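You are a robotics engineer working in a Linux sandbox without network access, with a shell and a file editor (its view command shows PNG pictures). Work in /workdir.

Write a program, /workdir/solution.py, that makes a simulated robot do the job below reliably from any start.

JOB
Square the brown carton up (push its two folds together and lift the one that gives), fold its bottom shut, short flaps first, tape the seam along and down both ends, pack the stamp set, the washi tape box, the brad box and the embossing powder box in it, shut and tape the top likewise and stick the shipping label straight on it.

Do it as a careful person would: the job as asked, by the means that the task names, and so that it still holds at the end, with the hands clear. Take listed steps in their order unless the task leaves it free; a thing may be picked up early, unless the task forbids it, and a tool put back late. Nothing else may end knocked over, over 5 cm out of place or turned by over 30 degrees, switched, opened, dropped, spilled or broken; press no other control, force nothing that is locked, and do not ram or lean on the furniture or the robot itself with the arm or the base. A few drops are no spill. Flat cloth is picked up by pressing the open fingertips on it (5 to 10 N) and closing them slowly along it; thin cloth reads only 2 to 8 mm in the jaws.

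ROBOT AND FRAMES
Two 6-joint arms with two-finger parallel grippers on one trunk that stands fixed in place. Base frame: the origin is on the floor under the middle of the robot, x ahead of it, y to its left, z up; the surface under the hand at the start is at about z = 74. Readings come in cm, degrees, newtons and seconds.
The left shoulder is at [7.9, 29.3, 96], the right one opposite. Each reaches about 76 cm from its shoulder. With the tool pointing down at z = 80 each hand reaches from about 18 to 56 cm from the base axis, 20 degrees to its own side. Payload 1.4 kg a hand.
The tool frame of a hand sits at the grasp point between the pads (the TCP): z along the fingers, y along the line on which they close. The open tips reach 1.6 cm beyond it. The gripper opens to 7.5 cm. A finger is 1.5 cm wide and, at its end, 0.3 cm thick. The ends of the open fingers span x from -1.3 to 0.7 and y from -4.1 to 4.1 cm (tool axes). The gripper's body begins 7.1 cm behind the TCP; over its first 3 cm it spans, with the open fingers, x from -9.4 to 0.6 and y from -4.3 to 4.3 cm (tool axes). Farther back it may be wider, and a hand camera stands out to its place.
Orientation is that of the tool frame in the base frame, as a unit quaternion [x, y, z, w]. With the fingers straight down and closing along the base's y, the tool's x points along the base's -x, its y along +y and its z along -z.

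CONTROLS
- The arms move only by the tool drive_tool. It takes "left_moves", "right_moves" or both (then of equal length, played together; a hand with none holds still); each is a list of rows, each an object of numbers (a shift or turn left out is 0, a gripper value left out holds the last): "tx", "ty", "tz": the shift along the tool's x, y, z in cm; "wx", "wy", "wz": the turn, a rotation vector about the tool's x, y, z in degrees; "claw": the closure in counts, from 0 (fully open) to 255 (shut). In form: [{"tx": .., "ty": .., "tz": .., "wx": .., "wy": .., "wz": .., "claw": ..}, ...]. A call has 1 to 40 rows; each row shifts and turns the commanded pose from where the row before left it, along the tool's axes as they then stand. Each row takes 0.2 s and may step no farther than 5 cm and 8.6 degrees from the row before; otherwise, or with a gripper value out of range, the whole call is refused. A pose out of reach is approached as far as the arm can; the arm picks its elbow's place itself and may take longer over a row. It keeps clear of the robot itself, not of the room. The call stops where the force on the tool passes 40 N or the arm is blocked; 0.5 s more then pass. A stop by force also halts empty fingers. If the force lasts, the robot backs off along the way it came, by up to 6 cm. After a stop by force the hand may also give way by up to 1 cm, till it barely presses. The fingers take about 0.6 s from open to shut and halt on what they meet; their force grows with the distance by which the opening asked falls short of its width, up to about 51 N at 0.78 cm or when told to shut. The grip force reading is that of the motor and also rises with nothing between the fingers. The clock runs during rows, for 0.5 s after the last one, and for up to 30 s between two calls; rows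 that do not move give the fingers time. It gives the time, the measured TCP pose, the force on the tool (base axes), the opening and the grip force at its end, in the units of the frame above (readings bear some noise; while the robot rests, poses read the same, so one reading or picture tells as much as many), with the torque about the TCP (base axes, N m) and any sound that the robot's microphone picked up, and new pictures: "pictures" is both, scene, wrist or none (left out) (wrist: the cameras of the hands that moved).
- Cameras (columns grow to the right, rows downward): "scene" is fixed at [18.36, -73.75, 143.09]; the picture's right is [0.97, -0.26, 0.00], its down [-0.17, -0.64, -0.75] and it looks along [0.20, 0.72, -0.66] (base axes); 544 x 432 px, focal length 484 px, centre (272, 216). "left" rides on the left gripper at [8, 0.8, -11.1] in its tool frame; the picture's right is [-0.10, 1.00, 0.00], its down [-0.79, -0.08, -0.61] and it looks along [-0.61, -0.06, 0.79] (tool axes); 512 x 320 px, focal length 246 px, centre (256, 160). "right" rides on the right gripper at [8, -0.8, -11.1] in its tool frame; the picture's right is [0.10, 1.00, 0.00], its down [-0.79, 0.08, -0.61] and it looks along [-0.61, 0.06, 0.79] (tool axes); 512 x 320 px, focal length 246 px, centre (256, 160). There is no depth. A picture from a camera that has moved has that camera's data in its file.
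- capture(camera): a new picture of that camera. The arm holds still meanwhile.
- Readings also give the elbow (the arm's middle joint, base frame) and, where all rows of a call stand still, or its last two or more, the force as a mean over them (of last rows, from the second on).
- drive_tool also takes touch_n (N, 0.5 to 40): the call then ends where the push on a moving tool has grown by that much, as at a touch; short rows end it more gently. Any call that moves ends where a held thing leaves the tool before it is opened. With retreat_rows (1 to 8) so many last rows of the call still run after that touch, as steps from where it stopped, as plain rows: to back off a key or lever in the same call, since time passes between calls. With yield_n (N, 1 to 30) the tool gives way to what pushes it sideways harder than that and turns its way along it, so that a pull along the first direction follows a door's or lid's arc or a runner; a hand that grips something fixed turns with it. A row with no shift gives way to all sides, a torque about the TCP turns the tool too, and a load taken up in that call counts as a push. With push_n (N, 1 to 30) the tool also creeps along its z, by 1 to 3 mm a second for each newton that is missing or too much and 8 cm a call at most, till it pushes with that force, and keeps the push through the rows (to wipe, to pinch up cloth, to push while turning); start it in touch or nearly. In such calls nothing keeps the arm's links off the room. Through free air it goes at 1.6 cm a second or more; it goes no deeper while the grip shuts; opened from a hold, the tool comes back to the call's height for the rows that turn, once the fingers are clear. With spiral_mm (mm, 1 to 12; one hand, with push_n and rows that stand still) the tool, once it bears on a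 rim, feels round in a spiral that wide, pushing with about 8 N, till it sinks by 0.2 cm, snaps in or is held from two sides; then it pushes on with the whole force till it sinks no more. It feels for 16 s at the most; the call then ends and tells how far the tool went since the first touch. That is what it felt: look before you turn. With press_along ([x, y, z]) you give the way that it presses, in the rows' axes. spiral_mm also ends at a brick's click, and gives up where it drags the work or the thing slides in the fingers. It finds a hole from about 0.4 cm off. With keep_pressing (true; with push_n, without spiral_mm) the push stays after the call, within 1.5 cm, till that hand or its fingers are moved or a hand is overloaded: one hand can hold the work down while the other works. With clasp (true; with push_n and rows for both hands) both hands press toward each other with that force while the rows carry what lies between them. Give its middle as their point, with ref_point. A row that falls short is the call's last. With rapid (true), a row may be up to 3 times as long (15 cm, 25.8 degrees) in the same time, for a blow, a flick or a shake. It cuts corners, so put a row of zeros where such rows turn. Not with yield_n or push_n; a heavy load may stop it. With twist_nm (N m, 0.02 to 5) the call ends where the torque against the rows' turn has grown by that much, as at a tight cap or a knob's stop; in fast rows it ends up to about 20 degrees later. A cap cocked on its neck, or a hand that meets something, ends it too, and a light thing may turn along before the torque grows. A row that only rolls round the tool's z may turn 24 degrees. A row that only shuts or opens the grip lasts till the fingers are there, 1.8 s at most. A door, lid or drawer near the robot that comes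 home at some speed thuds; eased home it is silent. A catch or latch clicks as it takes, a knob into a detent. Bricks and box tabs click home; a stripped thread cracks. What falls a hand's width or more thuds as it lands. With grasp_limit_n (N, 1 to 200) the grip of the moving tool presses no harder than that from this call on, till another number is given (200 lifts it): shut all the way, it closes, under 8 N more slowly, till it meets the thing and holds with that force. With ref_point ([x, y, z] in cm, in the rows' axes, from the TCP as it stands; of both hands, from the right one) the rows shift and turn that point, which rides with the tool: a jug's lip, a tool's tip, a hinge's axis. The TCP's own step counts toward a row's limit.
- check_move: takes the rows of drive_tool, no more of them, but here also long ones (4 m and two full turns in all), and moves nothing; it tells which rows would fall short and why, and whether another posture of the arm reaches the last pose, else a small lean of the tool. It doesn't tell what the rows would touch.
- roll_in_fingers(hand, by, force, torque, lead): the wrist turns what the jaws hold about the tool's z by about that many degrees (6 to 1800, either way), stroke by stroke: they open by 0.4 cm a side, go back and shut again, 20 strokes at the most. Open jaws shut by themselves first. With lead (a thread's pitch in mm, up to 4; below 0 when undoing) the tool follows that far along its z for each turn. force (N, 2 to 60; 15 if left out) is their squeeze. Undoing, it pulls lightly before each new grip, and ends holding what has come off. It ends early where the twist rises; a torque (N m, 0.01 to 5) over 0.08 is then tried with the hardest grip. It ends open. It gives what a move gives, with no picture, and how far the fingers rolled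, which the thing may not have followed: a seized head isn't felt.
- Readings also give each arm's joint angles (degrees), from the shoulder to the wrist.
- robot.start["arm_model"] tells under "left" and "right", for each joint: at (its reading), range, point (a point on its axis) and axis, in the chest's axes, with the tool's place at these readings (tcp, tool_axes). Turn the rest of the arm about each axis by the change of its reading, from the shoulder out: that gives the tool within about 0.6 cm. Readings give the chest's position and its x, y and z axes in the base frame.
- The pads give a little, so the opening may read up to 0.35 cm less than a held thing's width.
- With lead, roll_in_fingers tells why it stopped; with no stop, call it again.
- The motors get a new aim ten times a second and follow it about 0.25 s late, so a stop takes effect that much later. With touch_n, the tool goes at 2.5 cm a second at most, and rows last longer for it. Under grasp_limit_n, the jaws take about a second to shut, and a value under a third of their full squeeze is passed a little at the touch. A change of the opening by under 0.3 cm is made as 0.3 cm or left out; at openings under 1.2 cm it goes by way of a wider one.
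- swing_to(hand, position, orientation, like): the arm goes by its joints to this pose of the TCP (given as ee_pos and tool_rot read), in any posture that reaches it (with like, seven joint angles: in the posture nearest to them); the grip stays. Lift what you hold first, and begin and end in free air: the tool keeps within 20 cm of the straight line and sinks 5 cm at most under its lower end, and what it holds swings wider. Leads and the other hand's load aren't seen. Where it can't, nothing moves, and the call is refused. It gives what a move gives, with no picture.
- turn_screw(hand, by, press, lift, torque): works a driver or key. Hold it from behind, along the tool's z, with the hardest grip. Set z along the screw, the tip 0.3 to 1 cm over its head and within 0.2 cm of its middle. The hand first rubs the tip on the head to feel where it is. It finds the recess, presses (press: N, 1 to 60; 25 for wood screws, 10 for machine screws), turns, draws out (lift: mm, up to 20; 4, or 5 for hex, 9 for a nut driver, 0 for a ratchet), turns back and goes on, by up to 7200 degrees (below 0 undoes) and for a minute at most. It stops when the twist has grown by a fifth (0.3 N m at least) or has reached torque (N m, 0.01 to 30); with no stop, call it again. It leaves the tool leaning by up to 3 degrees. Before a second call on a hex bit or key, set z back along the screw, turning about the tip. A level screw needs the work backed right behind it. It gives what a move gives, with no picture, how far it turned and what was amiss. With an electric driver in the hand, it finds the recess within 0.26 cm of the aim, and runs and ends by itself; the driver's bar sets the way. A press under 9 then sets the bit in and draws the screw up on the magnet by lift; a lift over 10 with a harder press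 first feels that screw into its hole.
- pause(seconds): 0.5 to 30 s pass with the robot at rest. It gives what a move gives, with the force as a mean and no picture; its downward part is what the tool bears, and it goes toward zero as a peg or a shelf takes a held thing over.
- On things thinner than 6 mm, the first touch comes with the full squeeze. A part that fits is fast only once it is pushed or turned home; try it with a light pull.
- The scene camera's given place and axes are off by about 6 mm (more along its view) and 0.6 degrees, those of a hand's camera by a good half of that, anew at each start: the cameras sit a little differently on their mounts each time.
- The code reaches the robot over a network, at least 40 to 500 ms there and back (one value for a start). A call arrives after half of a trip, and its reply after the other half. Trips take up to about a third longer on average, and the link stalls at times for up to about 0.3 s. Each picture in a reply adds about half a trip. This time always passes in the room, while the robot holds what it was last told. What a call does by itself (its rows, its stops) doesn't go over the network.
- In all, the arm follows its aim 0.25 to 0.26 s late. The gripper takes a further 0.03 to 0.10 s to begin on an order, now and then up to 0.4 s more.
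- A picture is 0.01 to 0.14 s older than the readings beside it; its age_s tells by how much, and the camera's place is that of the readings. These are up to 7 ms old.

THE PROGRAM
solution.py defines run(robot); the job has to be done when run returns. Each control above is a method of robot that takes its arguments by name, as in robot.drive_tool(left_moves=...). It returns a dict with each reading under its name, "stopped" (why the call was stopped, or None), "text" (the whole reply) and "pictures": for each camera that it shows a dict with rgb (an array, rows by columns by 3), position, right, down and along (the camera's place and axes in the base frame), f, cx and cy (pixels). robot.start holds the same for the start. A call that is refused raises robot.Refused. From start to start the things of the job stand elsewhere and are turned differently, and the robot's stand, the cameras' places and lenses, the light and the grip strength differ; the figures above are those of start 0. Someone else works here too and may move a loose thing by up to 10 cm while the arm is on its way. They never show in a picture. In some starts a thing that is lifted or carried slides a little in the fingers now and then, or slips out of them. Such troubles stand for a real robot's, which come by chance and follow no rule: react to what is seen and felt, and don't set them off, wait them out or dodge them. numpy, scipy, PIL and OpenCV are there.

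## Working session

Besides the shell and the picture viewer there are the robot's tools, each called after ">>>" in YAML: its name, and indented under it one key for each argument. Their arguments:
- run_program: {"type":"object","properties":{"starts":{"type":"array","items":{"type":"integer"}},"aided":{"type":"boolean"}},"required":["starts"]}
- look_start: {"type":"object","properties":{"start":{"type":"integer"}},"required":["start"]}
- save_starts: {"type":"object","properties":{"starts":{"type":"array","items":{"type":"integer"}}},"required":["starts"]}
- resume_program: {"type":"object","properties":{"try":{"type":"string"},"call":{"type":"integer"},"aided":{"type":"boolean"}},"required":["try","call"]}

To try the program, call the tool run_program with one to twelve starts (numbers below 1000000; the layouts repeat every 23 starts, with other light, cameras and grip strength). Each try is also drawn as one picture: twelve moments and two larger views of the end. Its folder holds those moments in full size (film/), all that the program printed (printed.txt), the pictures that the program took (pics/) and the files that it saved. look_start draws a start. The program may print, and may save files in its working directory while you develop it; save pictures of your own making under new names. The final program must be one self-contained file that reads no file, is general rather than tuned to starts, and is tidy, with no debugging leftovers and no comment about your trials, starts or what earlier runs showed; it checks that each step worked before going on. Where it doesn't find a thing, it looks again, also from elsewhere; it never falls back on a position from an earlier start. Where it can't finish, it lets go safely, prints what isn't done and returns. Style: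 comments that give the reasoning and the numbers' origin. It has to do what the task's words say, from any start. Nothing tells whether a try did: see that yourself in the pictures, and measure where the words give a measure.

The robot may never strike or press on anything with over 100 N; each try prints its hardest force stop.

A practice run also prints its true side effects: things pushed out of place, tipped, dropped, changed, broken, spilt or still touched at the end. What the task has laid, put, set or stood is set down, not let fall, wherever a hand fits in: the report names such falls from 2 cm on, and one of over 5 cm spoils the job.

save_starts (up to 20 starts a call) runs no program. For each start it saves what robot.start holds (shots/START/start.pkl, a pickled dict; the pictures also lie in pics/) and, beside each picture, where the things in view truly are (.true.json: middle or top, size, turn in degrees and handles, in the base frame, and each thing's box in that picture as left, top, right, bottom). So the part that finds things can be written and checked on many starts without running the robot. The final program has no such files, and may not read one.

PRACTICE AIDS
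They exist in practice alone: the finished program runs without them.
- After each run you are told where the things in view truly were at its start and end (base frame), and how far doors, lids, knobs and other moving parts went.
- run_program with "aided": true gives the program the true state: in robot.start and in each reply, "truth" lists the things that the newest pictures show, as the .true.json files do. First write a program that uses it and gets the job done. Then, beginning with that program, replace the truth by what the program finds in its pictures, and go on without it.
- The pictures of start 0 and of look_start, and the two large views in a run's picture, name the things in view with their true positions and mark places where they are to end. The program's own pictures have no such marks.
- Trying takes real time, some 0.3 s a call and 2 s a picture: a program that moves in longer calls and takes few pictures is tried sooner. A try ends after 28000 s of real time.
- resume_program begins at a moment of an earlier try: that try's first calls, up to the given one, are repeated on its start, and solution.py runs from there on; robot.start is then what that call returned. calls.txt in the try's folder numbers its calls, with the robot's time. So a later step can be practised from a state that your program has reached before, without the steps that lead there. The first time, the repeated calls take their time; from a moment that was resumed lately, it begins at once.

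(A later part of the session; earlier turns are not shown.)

```bash
cd /workdir && cat src/h_pack.py | sed -n 1,260p
```

```text
# --------------------------------------------------------------------- packing

# For each box: its place in the carton with the hand's lean to the robot, and the grip (pitch, and how far off its
# middle). These leave the most room between the hand, the walls and the boxes before it, and keep the wrist's motor
# off the far long flap. The low boxes go under one short flap and the other end stays empty, so both can bend deep.
SLOTS = dict(zip(GOODS, (((3.2, -5.6, 18), (10, 2)), ((-2.6, 2.8, -8), (-6, -2)),
                         ((-2.4, -6.3, 0), (12, 1.6)), ((3.3, 2.8, 15), (-3, -2.1)))))
SQUEEZE = 30  # N on a box: enough to straighten it in the jaws, while the full 51 N or more can crack it
DROOP = 10  # degrees by which the label hangs below the fingers' line


class PackWork(TapeWork):
    def __init__(self, robot):
        super().__init__(robot)
        self.lifted = []  # the boxes that have been held over the carton
        self.label_stage = "on the feeder"

    @staticmethod
    def box_aim(thing, p, R, way):
        """The fingers 1.9 cm deep on the box's long sides; the jaws straighten a box that lies askew in them."""
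        pitch, along, turned = way
        I = R @ Rz(turned)
        return Aim(p + R @ V(along * np.sign(cos(turned)), 0, thing.height - 0.3), I @ Ry(pitch) @ DOWN, O)

    def rate_grip(self, arm, thing, place, way):
        aim = self.box_aim(thing, *thing.on_table(place), way)
        return self.rate(arm, [aim, backed(aim, 3), backed(aim, 10), aim.moved(7 * Z)], self.obstacles(thing)[1:], (), 6.8)

    def slot_aims(self, carton, thing):
        """From above the flaps down to the floor."""
        (x, y, tilt), grip = SLOTS[thing.name]
        _, width, height = thing.solids[0][1]
        z = CARD - HEIGHT / 2 + height / 2 * cos(tilt) + width / 2 * abs(sin(tilt))
        return [self.box_aim(thing, carton.p + carton.R @ V(x * across, y * along, z + up), carton.R @ Ry(-lean) @ Rz(90), (*grip, 0))
                for across, along, up, lean in ((0.1, 0.7, 17.5, 22), (0.2, 0.85, 11, 4 + tilt / 3), (1, 1, 5, tilt), (1, 1, 0, tilt))]

    def rate_packing(self, carton):
        """Best where the right hand reaches in and a hand's width is left between the carton and the boxes."""
        goods = [self.things[name] for name in GOODS]
        aims = [aim for thing in goods for aim in self.slot_aims(carton, thing)]
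        waiting = [box for thing in goods if thing.p is not None for box in thing.boxes()]
        return min(self.rate(self.right, aims, self.obstacles(self.carton)[1:], (), 5),
                   max(clearance(carton.balls(), waiting) / 4 - 0.5, 0.1))

    def pick(self, arm, thing, way):
        self.seize(arm, thing, lambda place: self.box_aim(thing, *thing.on_table(place), way), 7.3, thing.solids[0][1][1], SQUEEZE)
        p, R = arm.aim.pose()
        balls = thing.boxes()[0].balls()
        arm.cargo, arm.release = np.c_[(balls[:, :3] - p) @ R, balls[:, 3]], None
        self.put_back = functools.partial(self.set_down, arm, thing, arm.aim, thing.place())
        self.move({arm: arm.aim.moved(7 * Z)})

    def set_down(self, arm, thing, aim, place):
        if arm.width > 1.5:
            self.go({arm: aim.moved(7 * Z)}, but=[thing])
            self.move({arm: aim.moved(1.5 * Z)})
            self.settle(arm)
            self.move({arm: aim.moved(-0.3 * Z)}, step=0.6)
            thing.p, thing.R = thing.on_table(place)
        self.let_go(arm, 6.5)

    def plan_direct(self, thing, place):
        ways = [(*SLOTS[thing.name][1], turned) for turned in (0, 180)]
        return best(ways, lambda way: self.rate_grip(self.right, thing, place, way), 3)

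    def grips(self, thing, place):
        """The good ways for either hand to take a box, each with its rating."""
        arms = [arm for arm in self.arms if norm((place - shoulder(arm.sign))[:2]) < 68]
        grips = [(arm, (-pitch, 0, turned + skew)) for skew in (0, 15, -15, 28, -28) for pitch in (0, 15, 30, -15, 45, -30)
                 for turned in (0, 180) for arm in arms]
        for arm, way in grips:
            rating = self.rate_grip(arm, thing, place, way) - abs(wrap(way[2], 180)) / 25
            if rating > -0.3:
                yield arm, way, rating

    def relay(self, thing):
        """Set a box down where the right hand can take it the way it has to go in; False if there is no way to."""
        start, boxes = thing.place(), self.obstacles(thing)[1:] + STAND
        grips = sorted(self.grips(thing, start), key=lambda g: -min(g[2], 2.5))[:8]
        spots = [V(x, y, TABLE + 2) for x in np.arange(self.near_edge + 5, 58, 2.5) for y in np.arange(-44, start[1] + 12, 2.5)]
        spots = [p for p in spots if grips and clearance(V(*p, 6)[None], boxes) > 0]
        spots.sort(key=lambda p: norm(p[:2] - start[:2]))
        goals = [place for p in spots for place in (V(*p[:2], yaw) for yaw in range(-90, 90, 30))
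                 if self.plan_direct(thing, place)[1] > 2]

        def rate(option):
            (arm, way, rating), goal, turned = option
            return min(rating + 1, self.rate_grip(arm, thing, goal, (way[0], 0, turned)))

        option, rating = best(itertools.product(grips, goals, (0, 180)), rate, 2.2)
        self.note("relay", thing, start, len(goals), len(grips), option and (option[0][0].side, option[0][1:], option[1:]), rating)
        if rating < 0:
            return False
        (arm, way, _), goal, turned = option
        self.park(self.other(arm))
        self.pick(arm, thing, way)
        self.set_down(arm, thing, self.box_aim(thing, *thing.on_table(goal), (way[0], 0, turned)), goal)
        return True

    @staticmethod
    def pull_aim(arm, thing, shift, way, share, up=0.0, force=0.0):
        """The back of the shut fingertips on a box's top, near its trailing edge so that it does not tip."""
        pitch, swing, roll = way
        room = np.array(thing.solids[0][1][:2]) / 2 - 1.2
        p = thing.p + thing.height * Z - unit(shift) * (room / (np.abs(unit(shift) @ thing.R)[:2] + 1e-6)).min()
        out = Rz(math.degrees(math.atan2(*(thing.p - shoulder(arm.sign))[1::-1])) + swing)
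        return Aim(p + share * shift + up * Z, out @ Ry(-pitch) @ Rz(roll) @ DOWN, TIP,
                   force * (0.5 * min(share, 1) * unit(shift) - Z))

    def rate_spot(self, thing, place):
        """By the best grip there; a place that is only nearer to the middle of the hands' reach is worth a little, too."""
        nearer = (norm(thing.p[:2] - (35, -5)) - norm(place[:2] - (35, -5))) / 20
        return max(nearer, best(self.grips(thing, place), lambda grip: grip[2], 2.5)[1])

    def make_room(self):
        """Slide the box that is nearest to the carton farther off."""
        balls = self.carton.balls()

        def gap(thing, place):
            return clearance(balls, [Box(*thing.on_table(place), thing.solids[0][1])])

        goods = [self.things[name] for name in GOODS if self.things[name].p is not None]
        if goods:
            thing = min(goods, key=lambda thing: gap(thing, thing.place()))
            self.watch(thing, self.left)
            self.pull(thing, lambda place: min(self.rate_spot(thing, place), (gap(thing, place) - gap(thing, thing.place())) / 3))

    def pull(self, thing, worth):
        """Slide a box under a fingertip to a place that is worth more."""
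        start, boxes = thing.place(), self.obstacles(thing)[1:]
        corners = np.c_[thing.boxes()[0].corners(), np.zeros(8)]
        gap = min(1, clearance(corners, boxes) - 0.2)

        def hand(option):
            shift, arm, way = option
            return self.rate(arm, [self.pull_aim(arm, thing, shift, way, *key) for key in ((0, 0, 4), (1, 0, 4), (0, 6), (1, 6))], boxes)

        def plan(shift):
            goal = start + shift
            if goal[0] < self.near_edge + 5 or min(clearance(corners + k * V(*shift, 0), boxes) for k in (0.3, 0.6, 1)) < gap:
                return None, -9
            ways = itertools.product([shift], self.arms, itertools.product((25, 40, 55, 65), (0, 30, -30), (90, -90)))
            option, rating = best(ways, hand, 2.5)
            return option, min(rating, worth(goal)) if rating > 0 else rating

        shifts = [Rz(angle) @ V(far, 0, 0) for far in (6, 10, 14) for angle in (180, 150, 210, 120, 240, 90, 270, 60, 300, 30, 330, 0)]
        option, rating = best(map(plan, shifts), lambda plan: plan[1], 2.2)[0]
        self.note("pull", thing, start, option and (option[0], option[1].side, option[2]), rating)
        if rating < 0:
            raise Trouble("the %s is out of reach" % thing.name)
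        shift, arm, way = option

        def aim(*key):
            return self.pull_aim(arm, thing, shift, way, *key)

        self.park(self.other(arm))
        self.go({arm: aim(0, 6)}, {arm: 0})
        self.confirm(thing, arm)
        self.move({arm: aim(0, 1)})
        self.settle(arm)
        top = self.land({arm: aim(0)})[arm]
        self.move({arm: [aim(0, top, 4), aim(0.2, top, 4), aim(1, top, 4), aim(1, top)]}, step=0.7)
        self.move({arm: aim(1, 6)})
        thing.p = thing.p + shift

    def fetch(self, thing):
        """Get a box into the right hand."""
        for _ in range(6):
            self.watch(thing, min(self.arms, key=lambda a: norm(shoulder(a.sign) - thing.p)))
            way, rating = self.plan_direct(thing, thing.place())
            if rating > 0.8:
                self.park(self.left)
                return self.pick(self.right, thing, way)
            if not self.relay(thing):
                self.pull(thing, functools.partial(self.rate_spot, thing))
        raise Trouble("the right hand cannot take the " + thing.name)

    def lower(self, thing):
        """Set the box on the carton's floor; if it lands on a neighbour or a flap, try a little beside."""
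        arm = self.right
        self.go({arm: self.slot_aims(self.carton, thing)[0]}, but=[thing])
        self.watch_carton(arm, views=self.look(arm))
        carton = self.carton
        above, entry, hover, floor = aims = self.slot_aims(carton, thing)
        if self.rate(arm, aims, self.obstacles(carton, thing)[1:], (), 5) < -0.5:
            raise Trouble("the carton is not where it was")
        self.lifted.append(thing)
        self.move({arm: above})
        self.settle(arm)
        self.move({arm: entry}, step=1.2)
        for aside in np.sign(SLOTS[thing.name][0][0]) * V(0, 0.6, -0.6, 1.1):
            self.move({arm: hover.moved(aside * carton.R[:, 0])}, step=1.2)
            self.settle(arm, within=0.3)
            self.move({arm: floor.moved(aside * carton.R[:, 0])}, step=0.8)
            self.note("slot", thing, carton.R.T @ (arm.point() - arm.aim.p))
            if arm.point()[2] < floor.p[2] + 1.6:
                break
        else:
            self.move({arm: [hover, entry, above]}, step=1.5)
            raise Trouble("the %s does not go down" % thing.name)
        if thing.name == [*GOODS][-1]:  # the last one has come down clear of the first, and is slid up to it
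            down, along = arm.aim, carton.R[:, 1]
            self.move({arm: [down.moved(0.3 * Z), down.moved(0.3 * Z - 2.2 * along), down.moved(-1.6 * along)]}, step=0.5)
            self.note("slid", carton.R.T @ (arm.point() - arm.aim.p))
        arm.cargo, self.put_back, arm.release = NOTHING, None, arm.width + 1.1
        self.grip({arm: arm.release})
        arm.release = None
        self.move({arm: [arm.aim.moved(2.5 * Z), hover, entry, above]}, step=1.5)

    def top_inside(self, thing, view):
        """Where the box's top shows through the opening: points 0.25 cm apart, in the carton's frame."""
        carton, z = self.carton, CARD + 2 * thing.height - HEIGHT / 2
        grid = np.array(list(itertools.product(np.arange(-6.5, 6.6, 0.25), np.arange(-9.5, 9.6, 0.25), [z])))
        points = carton.p + grid @ carton.R.T
        shown = (view.shows(thing.name, points) & ~carton.hides(view.eye[0], points, -1)).reshape(53, 77).astype(np.uint8)
        for operation, size in ((cv2.MORPH_OPEN, 2), (cv2.MORPH_CLOSE, 3), (cv2.MORPH_OPEN, 5)):  # dark card is speckled
            shown = cv2.morphologyEx(shown, operation, np.ones((size, size)))
        return grid[shown.ravel() > 0]

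    def in_carton(self, thing):
        """Whether a third of the box's top (10 square cm) shows, from where the hand is or from somewhere else."""
        for attempt in range(4):
            for view in self.peer(self.right, self.carton.corners(), 28, 42, lean=0.25) if attempt else self.look(self.right):
                self.note("inside", thing, len(self.top_inside(thing, view)) / 16)
                if len(self.top_inside(thing, view)) / 16 > 10:
                    return True
        return False

    def pack(self, thing):
        self.know_carton()
        if thing not in self.lifted or not self.in_carton(thing):
            self.bring(self.rate_packing, (15, 5, 25), V(40, -20), 0)
            self.fetch(thing)
            self.lower(thing)
            if not self.in_carton(thing):
                raise Trouble("the %s is not in the carton" % thing.name)
        thing.p = None

    @staticmethod
    def shove_aim(carton, thing, x, y, up=0.0):
        """The fingers' straight edges on a box's left end, leaning so that the slanted ones clear the wall."""
        z, tilt = CARD + 2 * thing.height - HEIGHT / 2 - 0.9 + up, 0.6 * SLOTS[thing.name][0][2]
        return Aim(carton.p + carton.R @ V(x, y, z), carton.R @ Ry(-tilt) @ Rz(90) @ Ry(-3 - 4.3 * y) @ DOWN, V(0.7, 0, 1.6))

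    def close_up(self):
        """Shove the tall boxes up to the low ones, so that the left short flap can pass them."""
        self.know_carton()
        arm, carton, goods = self.right, self.carton, [self.things[name] for name in GOODS]
        for tall, low in ((goods[1], goods[2]), (goods[3], goods[0])):
            above = self.slot_aims(carton, tall)[0].moved(-2 * carton.R[:, 1])
            home = GOODS[tall.name][0] + GOODS[low.name][0] - LENGTH / 2
            self.go({arm: above}, {arm: 0})
            self.check_carton()
            # Each time the fingers come down farther behind the box and are sent farther on: the soft arm lags by 1 cm.
            for beyond, past in ((0.7, 0.4), (1.1, 1), (1.5, 1.6), (1.1, 1.6)):
                top, x, end = self.top_inside(tall, self.look(arm)[0]), SLOTS[tall.name][0][0], 6.4
                if len(top) > 30:
                    least, most = np.quantile(top, (0.03, 0.97), axis=0)
```

```bash
cd /workdir && tail -150 runs/135_start68/calls.txt | cut -c1-200 | head -70; cat tools/fp.py
```

```text
860 1720.7 s drive_tool
861 1725.1 s drive_tool
862 1725.4 s capture
863 1727.1 s drive_tool
864 1728.1 s drive_tool
865 1729.1 s drive_tool
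866 1730.1 s drive_tool
867 1731.5 s drive_tool
868 1732.7 s drive_tool
869 1733.8 s drive_tool
870 1734.7 s drive_tool
871 1735.8 s drive_tool
872 1737.2 s drive_tool
873 1738.4 s drive_tool
874 1739.5 s drive_tool
875 1740.5 s drive_tool
876 1741.5 s drive_tool
877 1742.8 s drive_tool
878 1743.8 s drive_tool
879 1744.8 s drive_tool
880 1745.8 s drive_tool
881 1746.8 s drive_tool
882 1750.6 s drive_tool
883 1752.0 s drive_tool
884 1753.6 s drive_tool
885 1754.6 s drive_tool
886 1763.7 s drive_tool
887 1765.7 s drive_tool
888 1766.9 s drive_tool
889 1770.4 s drive_tool
890 1770.7 s capture
891 1776.0 s drive_tool
892 1776.3 s capture
893 1776.7 s capture
894 1784.9 s drive_tool
895 1787.0 s drive_tool
896 1787.3 s capture
897 1787.7 s capture
898 1790.7 s drive_tool
899 1793.5 s drive_tool
900 1793.9 s capture
901 1795.6 s drive_tool
902 1796.7 s drive_tool
903 1798.1 s drive_tool
904 1799.1 s drive_tool
905 1801.3 s drive_tool
906 1802.9 s drive_tool
907 1804.3 s drive_tool
908 1805.7 s drive_tool
909 1806.7 s drive_tool
910 1807.6 s drive_tool
911 1809.0 s drive_tool
912 1810.2 s drive_tool
913 1811.6 s drive_tool
914 1812.8 s drive_tool
915 1815.2 s drive_tool
916 1815.5 s capture
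917 1815.9 s capture
918 1819.9 s drive_tool
919 1829.4 s drive_tool
920 1833.8 s drive_tool
921 1834.1 s capture
922 1835.9 s drive_tool
923 1837.2 s drive_tool
924 1838.2 s drive_tool
925 1839.3 s drive_tool
926 1840.7 s drive_tool
927 1841.9 s drive_tool
928 1842.9 s drive_tool
929 1843.9 s drive_tool
# fp.py run:start cols scale a-b[:lrs] ...  (pictures from pics/ by number)
import sys,glob,cv2,numpy as np,os
r=sys.argv[1].split(':'); d=f'/workdir/runs/{int(r[0]):03d}_start{r[1]}/pics/'
F=sorted(glob.glob(d+'*.png'),key=lambda f:int(os.path.basename(f).split('_')[0]))
if len(sys.argv)==2: print(' '.join(os.path.basename(f).replace('_','')[:-4].replace('cene','').replace('eft','').replace('ight','') for f in F)); sys.exit()
cols=int(sys.argv[2]); s=float(sys.argv[3]); ims=[]
for a in sys.argv[4:]:
    n,*c=a.split(':'); lo,hi=(n.split('-')*2)[:2]
    for f in F:
        k,cam=os.path.basename(f)[:-4].split('_')[:2]
        if int(lo)<=int(k)<=int(hi) and (not c or cam[0] in c[0]):
            i=cv2.imread(f); i=cv2.resize(i,None,fx=s,fy=s,interpolation=cv2.INTER_CUBIC if s>1 else cv2.INTER_AREA).copy()
            cv2.putText(i,'%s %s'%(k,cam),(3,12),0,.42,(0,255,255),1); ims.append(i)
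h=max(i.shape[0] for i in ims); w=max(i.shape[1] for i in ims); M=np.zeros(((len(ims)+cols-1)//cols*h,cols*w,3),'u1')
for k,i in enumerate(ims): r,c=divmod(k,cols); M[r*h:r*h+i.shape[0],c*w:c*w+i.shape[1]]=i
cv2.imwrite('/workdir/v/a.png',M)
```

```bash
cd /workdir && cat src/e_bench.py; python tools/fp.py 135:68 | tr ' ' '\n' | tail -75 | tr '\n' ' '
```

```text
# --------------------------------------------------------------- the workplace

CAMERA, CAMERA_RAY = V(8, 0, -11.1), unit(V(-0.37, 0, 0.976))  # the ray passes clear of the shut fingers
SPOTS = np.array([(x, y, TABLE + 2) for x in range(22, 72, 4) for y in range(-58, 30, 4)], float)  # the hands' reach
# How far each part of the calibration may be off, from the robot's description.
ARM_SPREAD = V(1, 1.5, 1.5, 4, 2, 2, 1, 1.5, 0.5, 2, 0.5, 0.7, 0.2, 0.2, 0.2, 0.2, 0.2, 0.1)
SCENE_SPREAD = V(0.5, 0.5, 0.5, 0.8, 0.8, 0.8)


def in_view(aim, points):
    """Which points a hand's camera would show, well inside the picture and beside the shut fingers."""
    p, R = aim.pose()
    d = ((points - p) @ R - CAMERA) @ frame(V(-0.61, 0, 0.79), Y)
    u, v = 246 * d[:, :2].T / np.maximum(d[:, 2], 1)
    return (np.abs(u) < 230) & (-140 < v) & (v < 90) & (np.abs(u) > 48 + 0.8 * v) & (d[:, 2] < 62)


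def showing(views, points, count):
    """So many of the views, those that have the most of the points in them."""
    return sorted(views, key=lambda view: -view.sees(view.project(points)).sum())[:count]


class SceneCamera:
    side = "scene"

    def __init__(self):
        self.error = np.zeros(6)


class Bench(Body):
    """The robot together with what it knows of the table and the things on it."""

    def __init__(self, robot):
        super().__init__(robot)
        self.scene, self.things, self.carton = SceneCamera(), make_things(), None
        self.gun, self.label = self.things["tape gun"], self.things["label"]
        self.table = Box((75, 0, TABLE - 5), np.eye(3), (120, 200, 10))
        self.near_edge, self.fixtures = None, []
        self.watched = []  # pictures of the carton taken since it was last touched
        self.doubts = []  # the other shapes in which a step that went wrong may have left it
        self.missed = {}  # by name, the place at which a last look has not shown a thing
        self.put_back = None  # how to get rid of what a hand holds
        self.rng = np.random.default_rng(1)
        self.parking = {arm: self.parking_place(arm, robot.start["pictures"]["scene"]["position"]) for arm in self.arms}

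    def obstacles(self, *but):
        solids = [thing for thing in (*self.things.values(), self.carton) if thing and thing.p is not None]
        return [self.table] + self.fixtures + [box for thing in solids if thing not in but for box in thing.boxes()]

    def go(self, aims, claws=None, but=(), pace=1.0):
        """Through free air; an idle other arm that is in the way is parked."""
        idle = [arm for arm in self.arms if arm not in aims and not arm.aim.push.any() and not len(arm.cargo)]
        with contextlib.suppress(NoWay):
            if all(separation(arm.balls(arm.joints(aim)[0]), other.balls()) > 3 for arm, aim in aims.items() for other in idle):
                return self.travel(aims, self.obstacles(*but), claws, pace)
        for arm in idle or aims:
            self.travel({arm: self.parking[arm]}, self.obstacles(*but), pace=pace)
        self.travel(aims, self.obstacles(*but), claws, pace)

    def park(self, *arms, claws=None):
        self.go({arm: self.parking[arm] for arm in arms}, claws)

    def parking_place(self, arm, eye):
        """A place beside the table's middle where the arm hides little from the scene camera."""
        rays = np.linspace(eye, SPOTS[SPOTS[:, 1] > -45], 40)

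        def hides(aim):
            balls = arm.balls(arm.joints(aim)[0])[-34:]
            return (cdist(rays.reshape(-1, 3), balls[:, :3]) < balls[:, 3] + 1.5).reshape(40, -1).any(0).sum()

        turns = [Rz(arm.sign * angle) for angle in range(15, 130, 15)]
        return min((Aim(shoulder(arm.sign) + R @ V(23, 0, -2), R @ DOWN) for R in turns), key=hides)

    def look(self, *cameras):
        return [View(self.robot.capture(camera=c.side)["pictures"][c.side], c, self.arms) for c in cameras]

    def viewpoints(self, arm, target, near, far, lean, count, toward=-Z):
        """Reachable free aims from which the hand's camera sees the target, with their joint angles."""
        boxes, found, carton = self.obstacles(), [], self.carton
        aimed_at = [carton] if carton and Box(carton.p, carton.R, (WIDTH, LENGTH, HEIGHT)).distance(target) < 2.5 else []
        blinds = [box for box in self.obstacles(*aimed_at) if box.distance(target) > 2]
        to_ray, other = frame(CAMERA_RAY, X).T, self.other(arm).balls(cargo=NOTHING)
        for _ in range(60 * count):
            ray = unit(toward + lean * np.cross(toward, self.rng.normal(size=3)))
            eye = target - self.rng.uniform(near, far) * ray
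            aim = Aim(eye, frame(ray, self.rng.normal(size=3)) @ to_ray, CAMERA)
            if arm.margin(aim) > 8:
                q, line = arm.joints(aim)[0], np.c_[np.linspace(target, eye, 30), np.zeros(30)]
                if self.room({arm: q}, boxes) > 4.5 and min(clearance(line, blinds) - 1, separation(line, other) - 3) > 0:
                    found.append((aim, q))
                    if len(found) == count:
                        break
        return found

    def peer(self, arm, points, near=30, far=48, toward=-Z, lean=0.4):
        """A picture of as many of the points as can be, from a viewpoint that is quick to reach."""
        choice = self.viewpoints(arm, points.mean(0), near, far, lean, 30, toward)
        if not choice:
            return []
        self.go({arm: max(choice, key=lambda c: 400 * in_view(c[0], points).mean() - norm(c[1] - arm.q))[0]})
        return self.look(arm)

    def scan(self):
        """Pictures that go over the whole table, piece by piece."""
        left = SPOTS
        for _ in range(8):
            choice = [(in_view(aim, left), arm, aim) for spot in self.rng.permutation(left)[:6] for arm in self.arms
                      if arm.sign * spot[1] > -18 for aim, _ in self.viewpoints(arm, spot, 36, 56, 0.4, 4)]
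            if not choice or len(left) < 8:
                return
            seen, arm, aim = max(choice, key=lambda c: c[0].sum())
            self.go({arm: aim})
            yield self.look(arm)
            self.park(arm)
            left = left[~seen]

    # ------------------------------------------------------------ calibration

    def adjust(self, views, within):
        """Fit both arms, the cameras and the things' places to all the pictures at once."""
        things = list(self.things.values())
        owners = [*self.arms, self.scene]
        sights = [(k, *sight) for k, thing in enumerate(things) for sight in sights_of(thing, views, within)]
        spread = np.r_[ARM_SPREAD, ARM_SPREAD, SCENE_SPREAD]

        def misfits(x):
            errors = dict(zip(owners, np.split(x[:42], [18, 36])))
            eyes = {view: view.pose(errors[view.owner]) for view in views}
            poses = [thing.on_table(y) for thing, y in zip(things, x[42:].reshape(-1, 3))]
            off = [s.misfit(poses[k][0] + points @ poses[k][1].T, eyes[s.view]) for k, s, points in sights]
            return np.concatenate(off + [2 * x[:42] / spread])  # the spokes of a patch err together

        x = np.concatenate([owner.error for owner in owners] + [thing.place() for thing in things])
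        x = least_squares(misfits, x, ftol=1e-4, max_nfev=25).x
        for owner, error in zip(owners, np.split(x[:42], [18, 36])):
            owner.error = error
        for thing, y in zip(things, x[42:].reshape(-1, 3)):
            thing.p, thing.R = thing.on_table(y)
        for view in views:
            view.update()
        for arm in self.arms:
            arm.aim = Aim(*arm.pose(), at=O)
        return {owner: sum(agreement([(s, points)], things[k].p, things[k].R) for k, s, points in sights
                           if s.view.owner is owner) for owner in owners}

    def discover(self, views):
        """A first place for each thing not yet found, from whichever single picture shows it best."""
        for thing in self.things.values():
            if thing.p is None:
                tries = [locate(thing, [view], self.plausible(thing)) for view in views]
                share, x = max(tries, key=lambda t: t[0])
                if share > 0.6 * len(thing.parts):
                    thing.p, thing.R = thing.on_table(x)

    def plausible(self, thing):
        """The test of a spot: within the arms' reach, and not on the gun, whose tape is orange too."""
        def test(spot):
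            gun = thing is not self.gun and self.gun.p is not None and self.gun.boxes()
            side = 72 if thing.p is None else 95  # once found, a thing may roll off when it slips
            return 14 < spot[0] < 95 and abs(spot[1]) < side and not (gun and clearance(V(*spot, 0)[None], gun) < 2)
        return test

    def survey(self):
        """Find everything, and learn where the hands truly are: their readings are some cm off."""
        # Until the things are found, the table's far part and a layer on all of it count as taken.
        self.fixtures = [Box((80, 0, 85), np.eye(3), (40, 200, 36)), Box((75, 0, 79), np.eye(3), (120, 200, 6))]
        views = [View(self.robot.start["pictures"][c.side], c, self.arms) for c in (self.scene, *self.arms)]
        self.park(*self.arms, claws=dict.fromkeys(self.arms, 0))
        views += self.look(self.scene)
        for more in itertools.chain([[]], self.scan()):
            views += more
            self.discover(views)
            if all(thing.p is not None for thing in self.things.values()):
                break
        self.park(*self.arms)
        missing = [thing.name for thing in self.things.values() if thing.p is None]
        if missing:
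            raise Trouble("cannot see the " + " or the ".join(missing))
        self.adjust(views, 9)
        marks = np.array([thing.p for thing in self.things.values()])
        for arm in self.arms:
            points = [c for c in self.viewpoints(arm, marks[:4].mean(0), 28, 55, 0.55, 200) if in_view(c[0], marks).sum() > 2]
            if arm is self.right:
                points += self.viewpoints(arm, self.gun.p, 30, 45, 0.4, 6)
            chosen = [(None, arm.q)]
            while len(chosen) < 13:  # postures as unlike as can be, the wrist's roll counting less
                chosen.append(max(points, key=lambda a: min(norm((a[1] - q) * V(1, 1, 1, 1, 1.3, 0.5)) for _, q in chosen)))
            chosen.pop(0)
            while chosen:
                aim, _ = chosen.pop(int(np.argmin([norm(q - arm.q) for _, q in chosen])))
                self.go({arm: aim})
                views += self.look(arm)
            self.park(arm)
        self.adjust(views, 8)
        if min(self.adjust(views, 2.5)[arm] for arm in self.arms) < 15:
            raise Trouble("the hand cameras do not agree on where the things are")
        self.find_near_edge(views)
        self.find_flat_carton(views)
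        self.find_leaflet(views)

    def find_flat_carton(self, views):
        """It lies with its bottom flaps toward the robot, somewhere between the arms."""
        flat = Carton(O, Ry(-90), 2).placed((42, -18), 0)
        flat = match_carton(flat, showing(views, flat.balls()[:, :3], 5), 22, 45)[0]
        self.carton, _, share = match_carton(flat, showing(views, flat.balls()[:, :3], 5), 2, 6)
        if share < 0.25:
            self.carton = flat
            self.watch_carton(*self.arms)

    def find_near_edge(self, views):
        """The table's edge is the strongest line across, short of all that stands on it."""
        nearest = min(box.corners()[:, 0].min() for thing in self.things.values() for box in thing.boxes())
        xs = np.arange(nearest - 12, nearest, 0.2)
        lines = np.array([cut_up(V(x, -40, TABLE), 52 * Y) for x in xs])
        scores = sum(view.along(view.ridges(4), lines)[0].sum(1) for view in showing(views, lines[:, :, 0], 8))
        self.near_edge = xs[np.argmax(scores)] if scores.max() > 30 else nearest - 1

    def find_leaflet(self, views):
        """An A3 sheet leans on a stand behind the carton; if it is not made out, the far part stays taken."""
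        foot, across, up = V(62, -18, TABLE), 42 * Y, V(14.6, 0, 26.5)
        a = foot - across / 2
        pieces = np.array(cut_up(a, across) + cut_up(a + up, across) + cut_up(a, up) + cut_up(a + across, up))
        views = showing(views, pieces[:, 0], 6)
        shift, angle, score, count = match_edges(views, [pieces] * len(views), foot, 20, 6)
        self.note("leaflet", foot + shift, angle, score / max(count, 40))
        self.fixtures = self.fixtures[:1]
        if score > 0.25 * max(count, 40):
            self.fixtures = [Box(foot + shift + Rz(angle) @ (share * up + 10 * X), Rz(angle), (21, 43, 3.4))
                             for share in np.linspace(0.06, 0.95, 8)]

    # ------------------------------------------------------------- looking again

    def update(self, thing, views, radii=(4, 16, 200)):
        """Take the thing's place from the pictures, if they show it."""
        test = self.plausible(thing)
        for radius in radii:
            share, x = locate(thing, views, lambda spot: test(spot) and norm((spot - thing.p)[:2]) < radius + 4)
            if share > 0.55 * len(thing.parts):
                thing.p, thing.R = thing.on_table(x)
                return True
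        return False

    def follow_things(self, views):
        """Whatever is no longer where it was may have been moved by some cm."""
        for thing in self.things.values():
            if thing.p is not None and thing is not self.label and not sights_of(thing, views, 1.5):
                self.update(thing, views, [12])

    def watch(self, thing, arm):
        """Look at a thing from near by, from more sides if its faces are in shadow, and then all over the table."""
        def near():
            for hand, lean in ((arm, 0.4), (arm, 0.15), (self.other(arm), 0.3), (arm, 0.5)):
                self.park(self.other(hand))
                yield self.peer(hand, thing.p[None], 24, 38 if hand is arm else 52, lean=lean)
            self.park(arm)

        views = []
        for more in itertools.chain(near(), self.scan()):
            views = views[-1:] + more
            if self.update(thing, views + self.look(self.scene)):
                return
        raise Trouble("cannot find the " + thing.name)

    def verify(self, name, place, seen):
        """A last look can be blinded by glare or shade, so it is overruled once the thing is found there anew."""
        before, self.missed[name] = self.missed.get(name), None if seen else place
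        if not seen and (before is None or norm(before - place) > 1.5):
            raise Trouble("the %s is not where it was" % name)
        return seen

    def confirm(self, thing, arm):
        """A last look with the hand that is about to take it, which also cancels that hand's own error."""
        sights = sights_of(thing, self.look(arm), 2)
        x = fit_pose(sights, thing.on_table, thing.place(), V(1, 1, 4))
        self.note("confirm", thing, x - thing.place(), agreement(sights, *thing.on_table(x)))
        if self.verify(thing.name, thing.p, agreement(sights, *thing.on_table(x)) > 0.25):
            thing.p, thing.R = thing.on_table(x)

    def watch_carton(self, *arms, views=()):
        """Look at the carton with the scene camera and these hands, till its place and its flaps are sure."""
        for attempt in range(4):
            if attempt or not views:
                views = sum((self.peer(arm, self.carton.corners(), 30 + 4 * attempt, 48) for arm in arms), [])
            views = views + self.look(self.scene)
            near = match_carton(self.carton, views, 2, 8)
            wide = max((match_carton(shape, views, 13 + 3 * attempt, 40) for shape in (self.carton, *self.doubts)),
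                       key=lambda fit: fit[1])
            carton, _, share = match_shear(wide if wide[1] > 1.15 * near[1] else near, views)
            self.note("watch", carton, share, carton.flaps[0])
            if share > 0.24 - 0.02 * attempt:
                self.carton, self.doubts, self.watched = carton, [], views
                self.follow_things(views)
                return views
        raise Trouble("cannot make out the carton")

    def know_carton(self):
        """The pictures of the carton as it stands now."""
        return self.watched or self.watch_carton(*self.arms)

    def check_carton(self):
        """A last look from the hands' places before they touch it: someone may have moved it."""
        views = self.look(self.scene, *self.arms)
        near, wide = (match_carton(self.carton, views, *span) for span in ((0.9, 3), (11, 24)))
        self.note("check", near[0], near[2], wide[1] / near[1])
        self.verify("carton", self.carton.p, wide[2] < 0.2 or wide[1] < 1.35 * near[1])

    def note(self, *a):
        pass

    # ------------------------------------------------------------------ planning

    def rate(self, arm, aims, boxes, touched=(), width=0):
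        """Above 0 if the aims are in reach and clear of the boxes, up to 4 if amply so.

        Only the fingertips may come near the `touched` boxes.
        """
        margin, gap = min(arm.margin(aim) for aim in aims), 2.0
        if margin < 2:
            return margin - 12
        for aim in aims:
            q = arm.joints(aim)[0]
            balls, guarded = arm.balls(q, width), arm.balls(arm.command(q, aim), width, False)
            gap = min(gap, clearance(balls, boxes) - 0.3, clearance(balls[TIP_BALLS:], touched) * 2,
                      clearance(np.vstack([balls, guarded]), STAND) - 0.6)
            if gap < -1:
                break
        return max(gap, -9) + np.clip(12 * gap, 0, min(margin - 2, 12)) / 6

    def apart(self, aims, widths=None):
        """The gap between the arms at these aims, and at the commands for them, which the robot's guard goes by."""
        places = {arm: arm.joints(aim)[0] for arm, aim in aims.items()}
        commands = {arm: arm.command(places[arm], aim) for arm, aim in aims.items()}
        widths = widths or dict.fromkeys(aims, 0)
        return min(self.room(places, [], widths),
                   separation(*(arm.balls(q, widths[arm], False, NOTHING) for arm, q in commands.items())))

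    def seize(self, arm, thing, aim, opening, width, squeeze=FULL_GRIP):
        """Grip a thing that is so wide; aim(place) is where the hand goes for it."""
        self.go({arm: backed(aim(thing.place()), 10)}, {arm: opening})
        self.confirm(thing, arm)
        for aside in (0, 0.9, -0.9):  # if a finger comes to stand on the thing, a little to either side
            goal = aim(thing.place())
            goal = goal.moved(aside * goal.R[:, 1])
            self.move({arm: backed(goal, 3)})
            self.settle(arm)
            self.move({arm: backed(goal, 0.6)}, step=1)
            self.note("reach", aside, (goal.p - arm.point()) @ goal.R)
            if (goal.p - arm.point()) @ goal.R[:, 2] < 1.4:
                break
        self.move({arm: goal})
        self.settle(arm)
        arm.release = opening
        self.grip({arm: 0}, grasp_limit_n=squeeze)
        self.note("seize", thing, arm.width, arm.point() - arm.aim.p)
        if not width - 0.7 < arm.width < width + 0.5:
            self.let_go(arm, opening)
            raise Trouble("missed the " + thing.name)

    def let_go(self, arm, opening):
        arm.load, arm.cargo, arm.release, self.put_back = None, NOTHING, opening, None
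        self.grip({arm: opening})
        arm.release = None
        self.move({arm: backed(arm.aim, 6)})

    def cramped(self, arm):
        return min(clearance(arm.balls(), self.obstacles()), self.room({arm: arm.q}, [])) < 2.5

    def back_off(self, arm):
        """Draw the hand out into free air, by the way that has the most room."""
        def rate(aim):
            rating = self.rate(arm, [aim], self.obstacles(), (), arm.width)
            return min(rating, self.room({arm: arm.joints(aim)[0]}, [])) if rating > -9 else rating

        for _ in range(3):
            if not self.cramped(arm):
                return
            p, R = arm.pose()
            ways = [back * R[:, 2] + up * Z for back, up in ((-5, 3), (-5, 0), (0, 5), (-2, 2), (-2, 0))]
            ways += [up * Z + 4 * side for up in (2, 0) for side in (arm.sign * Y, X, -X)]
            with contextlib.suppress(Stopped):
                self.move({arm: max((Aim(p + way, R, O) for way in ways), key=rate)}, step=1.2)

    def recover(self):
        """After a step went wrong: hands clear and empty, and nothing about the carton taken for granted."""
        self.watched = []
        with contextlib.suppress(Stopped):  # both at once: a push that is left alone would shear or shift the carton
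            self.move({arm: Aim(*arm.pose(), O) for arm in self.arms})
        for arm in self.arms:
            if arm.release:
                self.let_go(arm, arm.release)
            self.back_off(arm)
            if arm.adrift:
                self.realign(arm)
        if self.put_back:
            self.put_back()
        self.park(*self.arms)


def backed(aim, by):
    """The aim drawn back along the fingers."""
    return aim.moved(-by * aim.R[:, 2])


@contextlib.contextmanager
def as_if_holding(arm, load, cargo):
    before, (arm.load, arm.cargo) = (arm.load, arm.cargo), (load, cargo)
    yield
    arm.load, arm.cargo = before


def best(options, rate, enough=3.6):
    """The first option that rates well enough, else the best one; with its rating."""
    found = (None, -math.inf)
    for option in options:
        rating = rate(option)
        if rating > found[1]:
            found = (option, rating)
        if rating >= enough:
            break
    return found
530l 531s 535r 564l 566r 567s 570l 571s 574l 592l 593s 597r 626l 628r 629s 632l 633s 636l 655l 656s 660r 688l 691r 692s 695l 696s 699l 714l 715s 719r 747l 749r 750s 753l 754s 757l 777l 778s 782r 810l 812r 813s 816l 817s 820l 838l 839s 843r 871l 873r 874s 877l 878s 881l 899l 900s 904r 932l 934r 935s 938l 939s 942l 958l 959s 963r 991l 993r 994s 997l 998s 1001l 1020l 1021s 1025r 
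```

```bash
cd /workdir && python tools/fp.py 135:68 4 0.75 530 535 570 574:l 592:l 597 636 660 699 719 782 843 904 963 1001 1025
```

```text
(no output)
```

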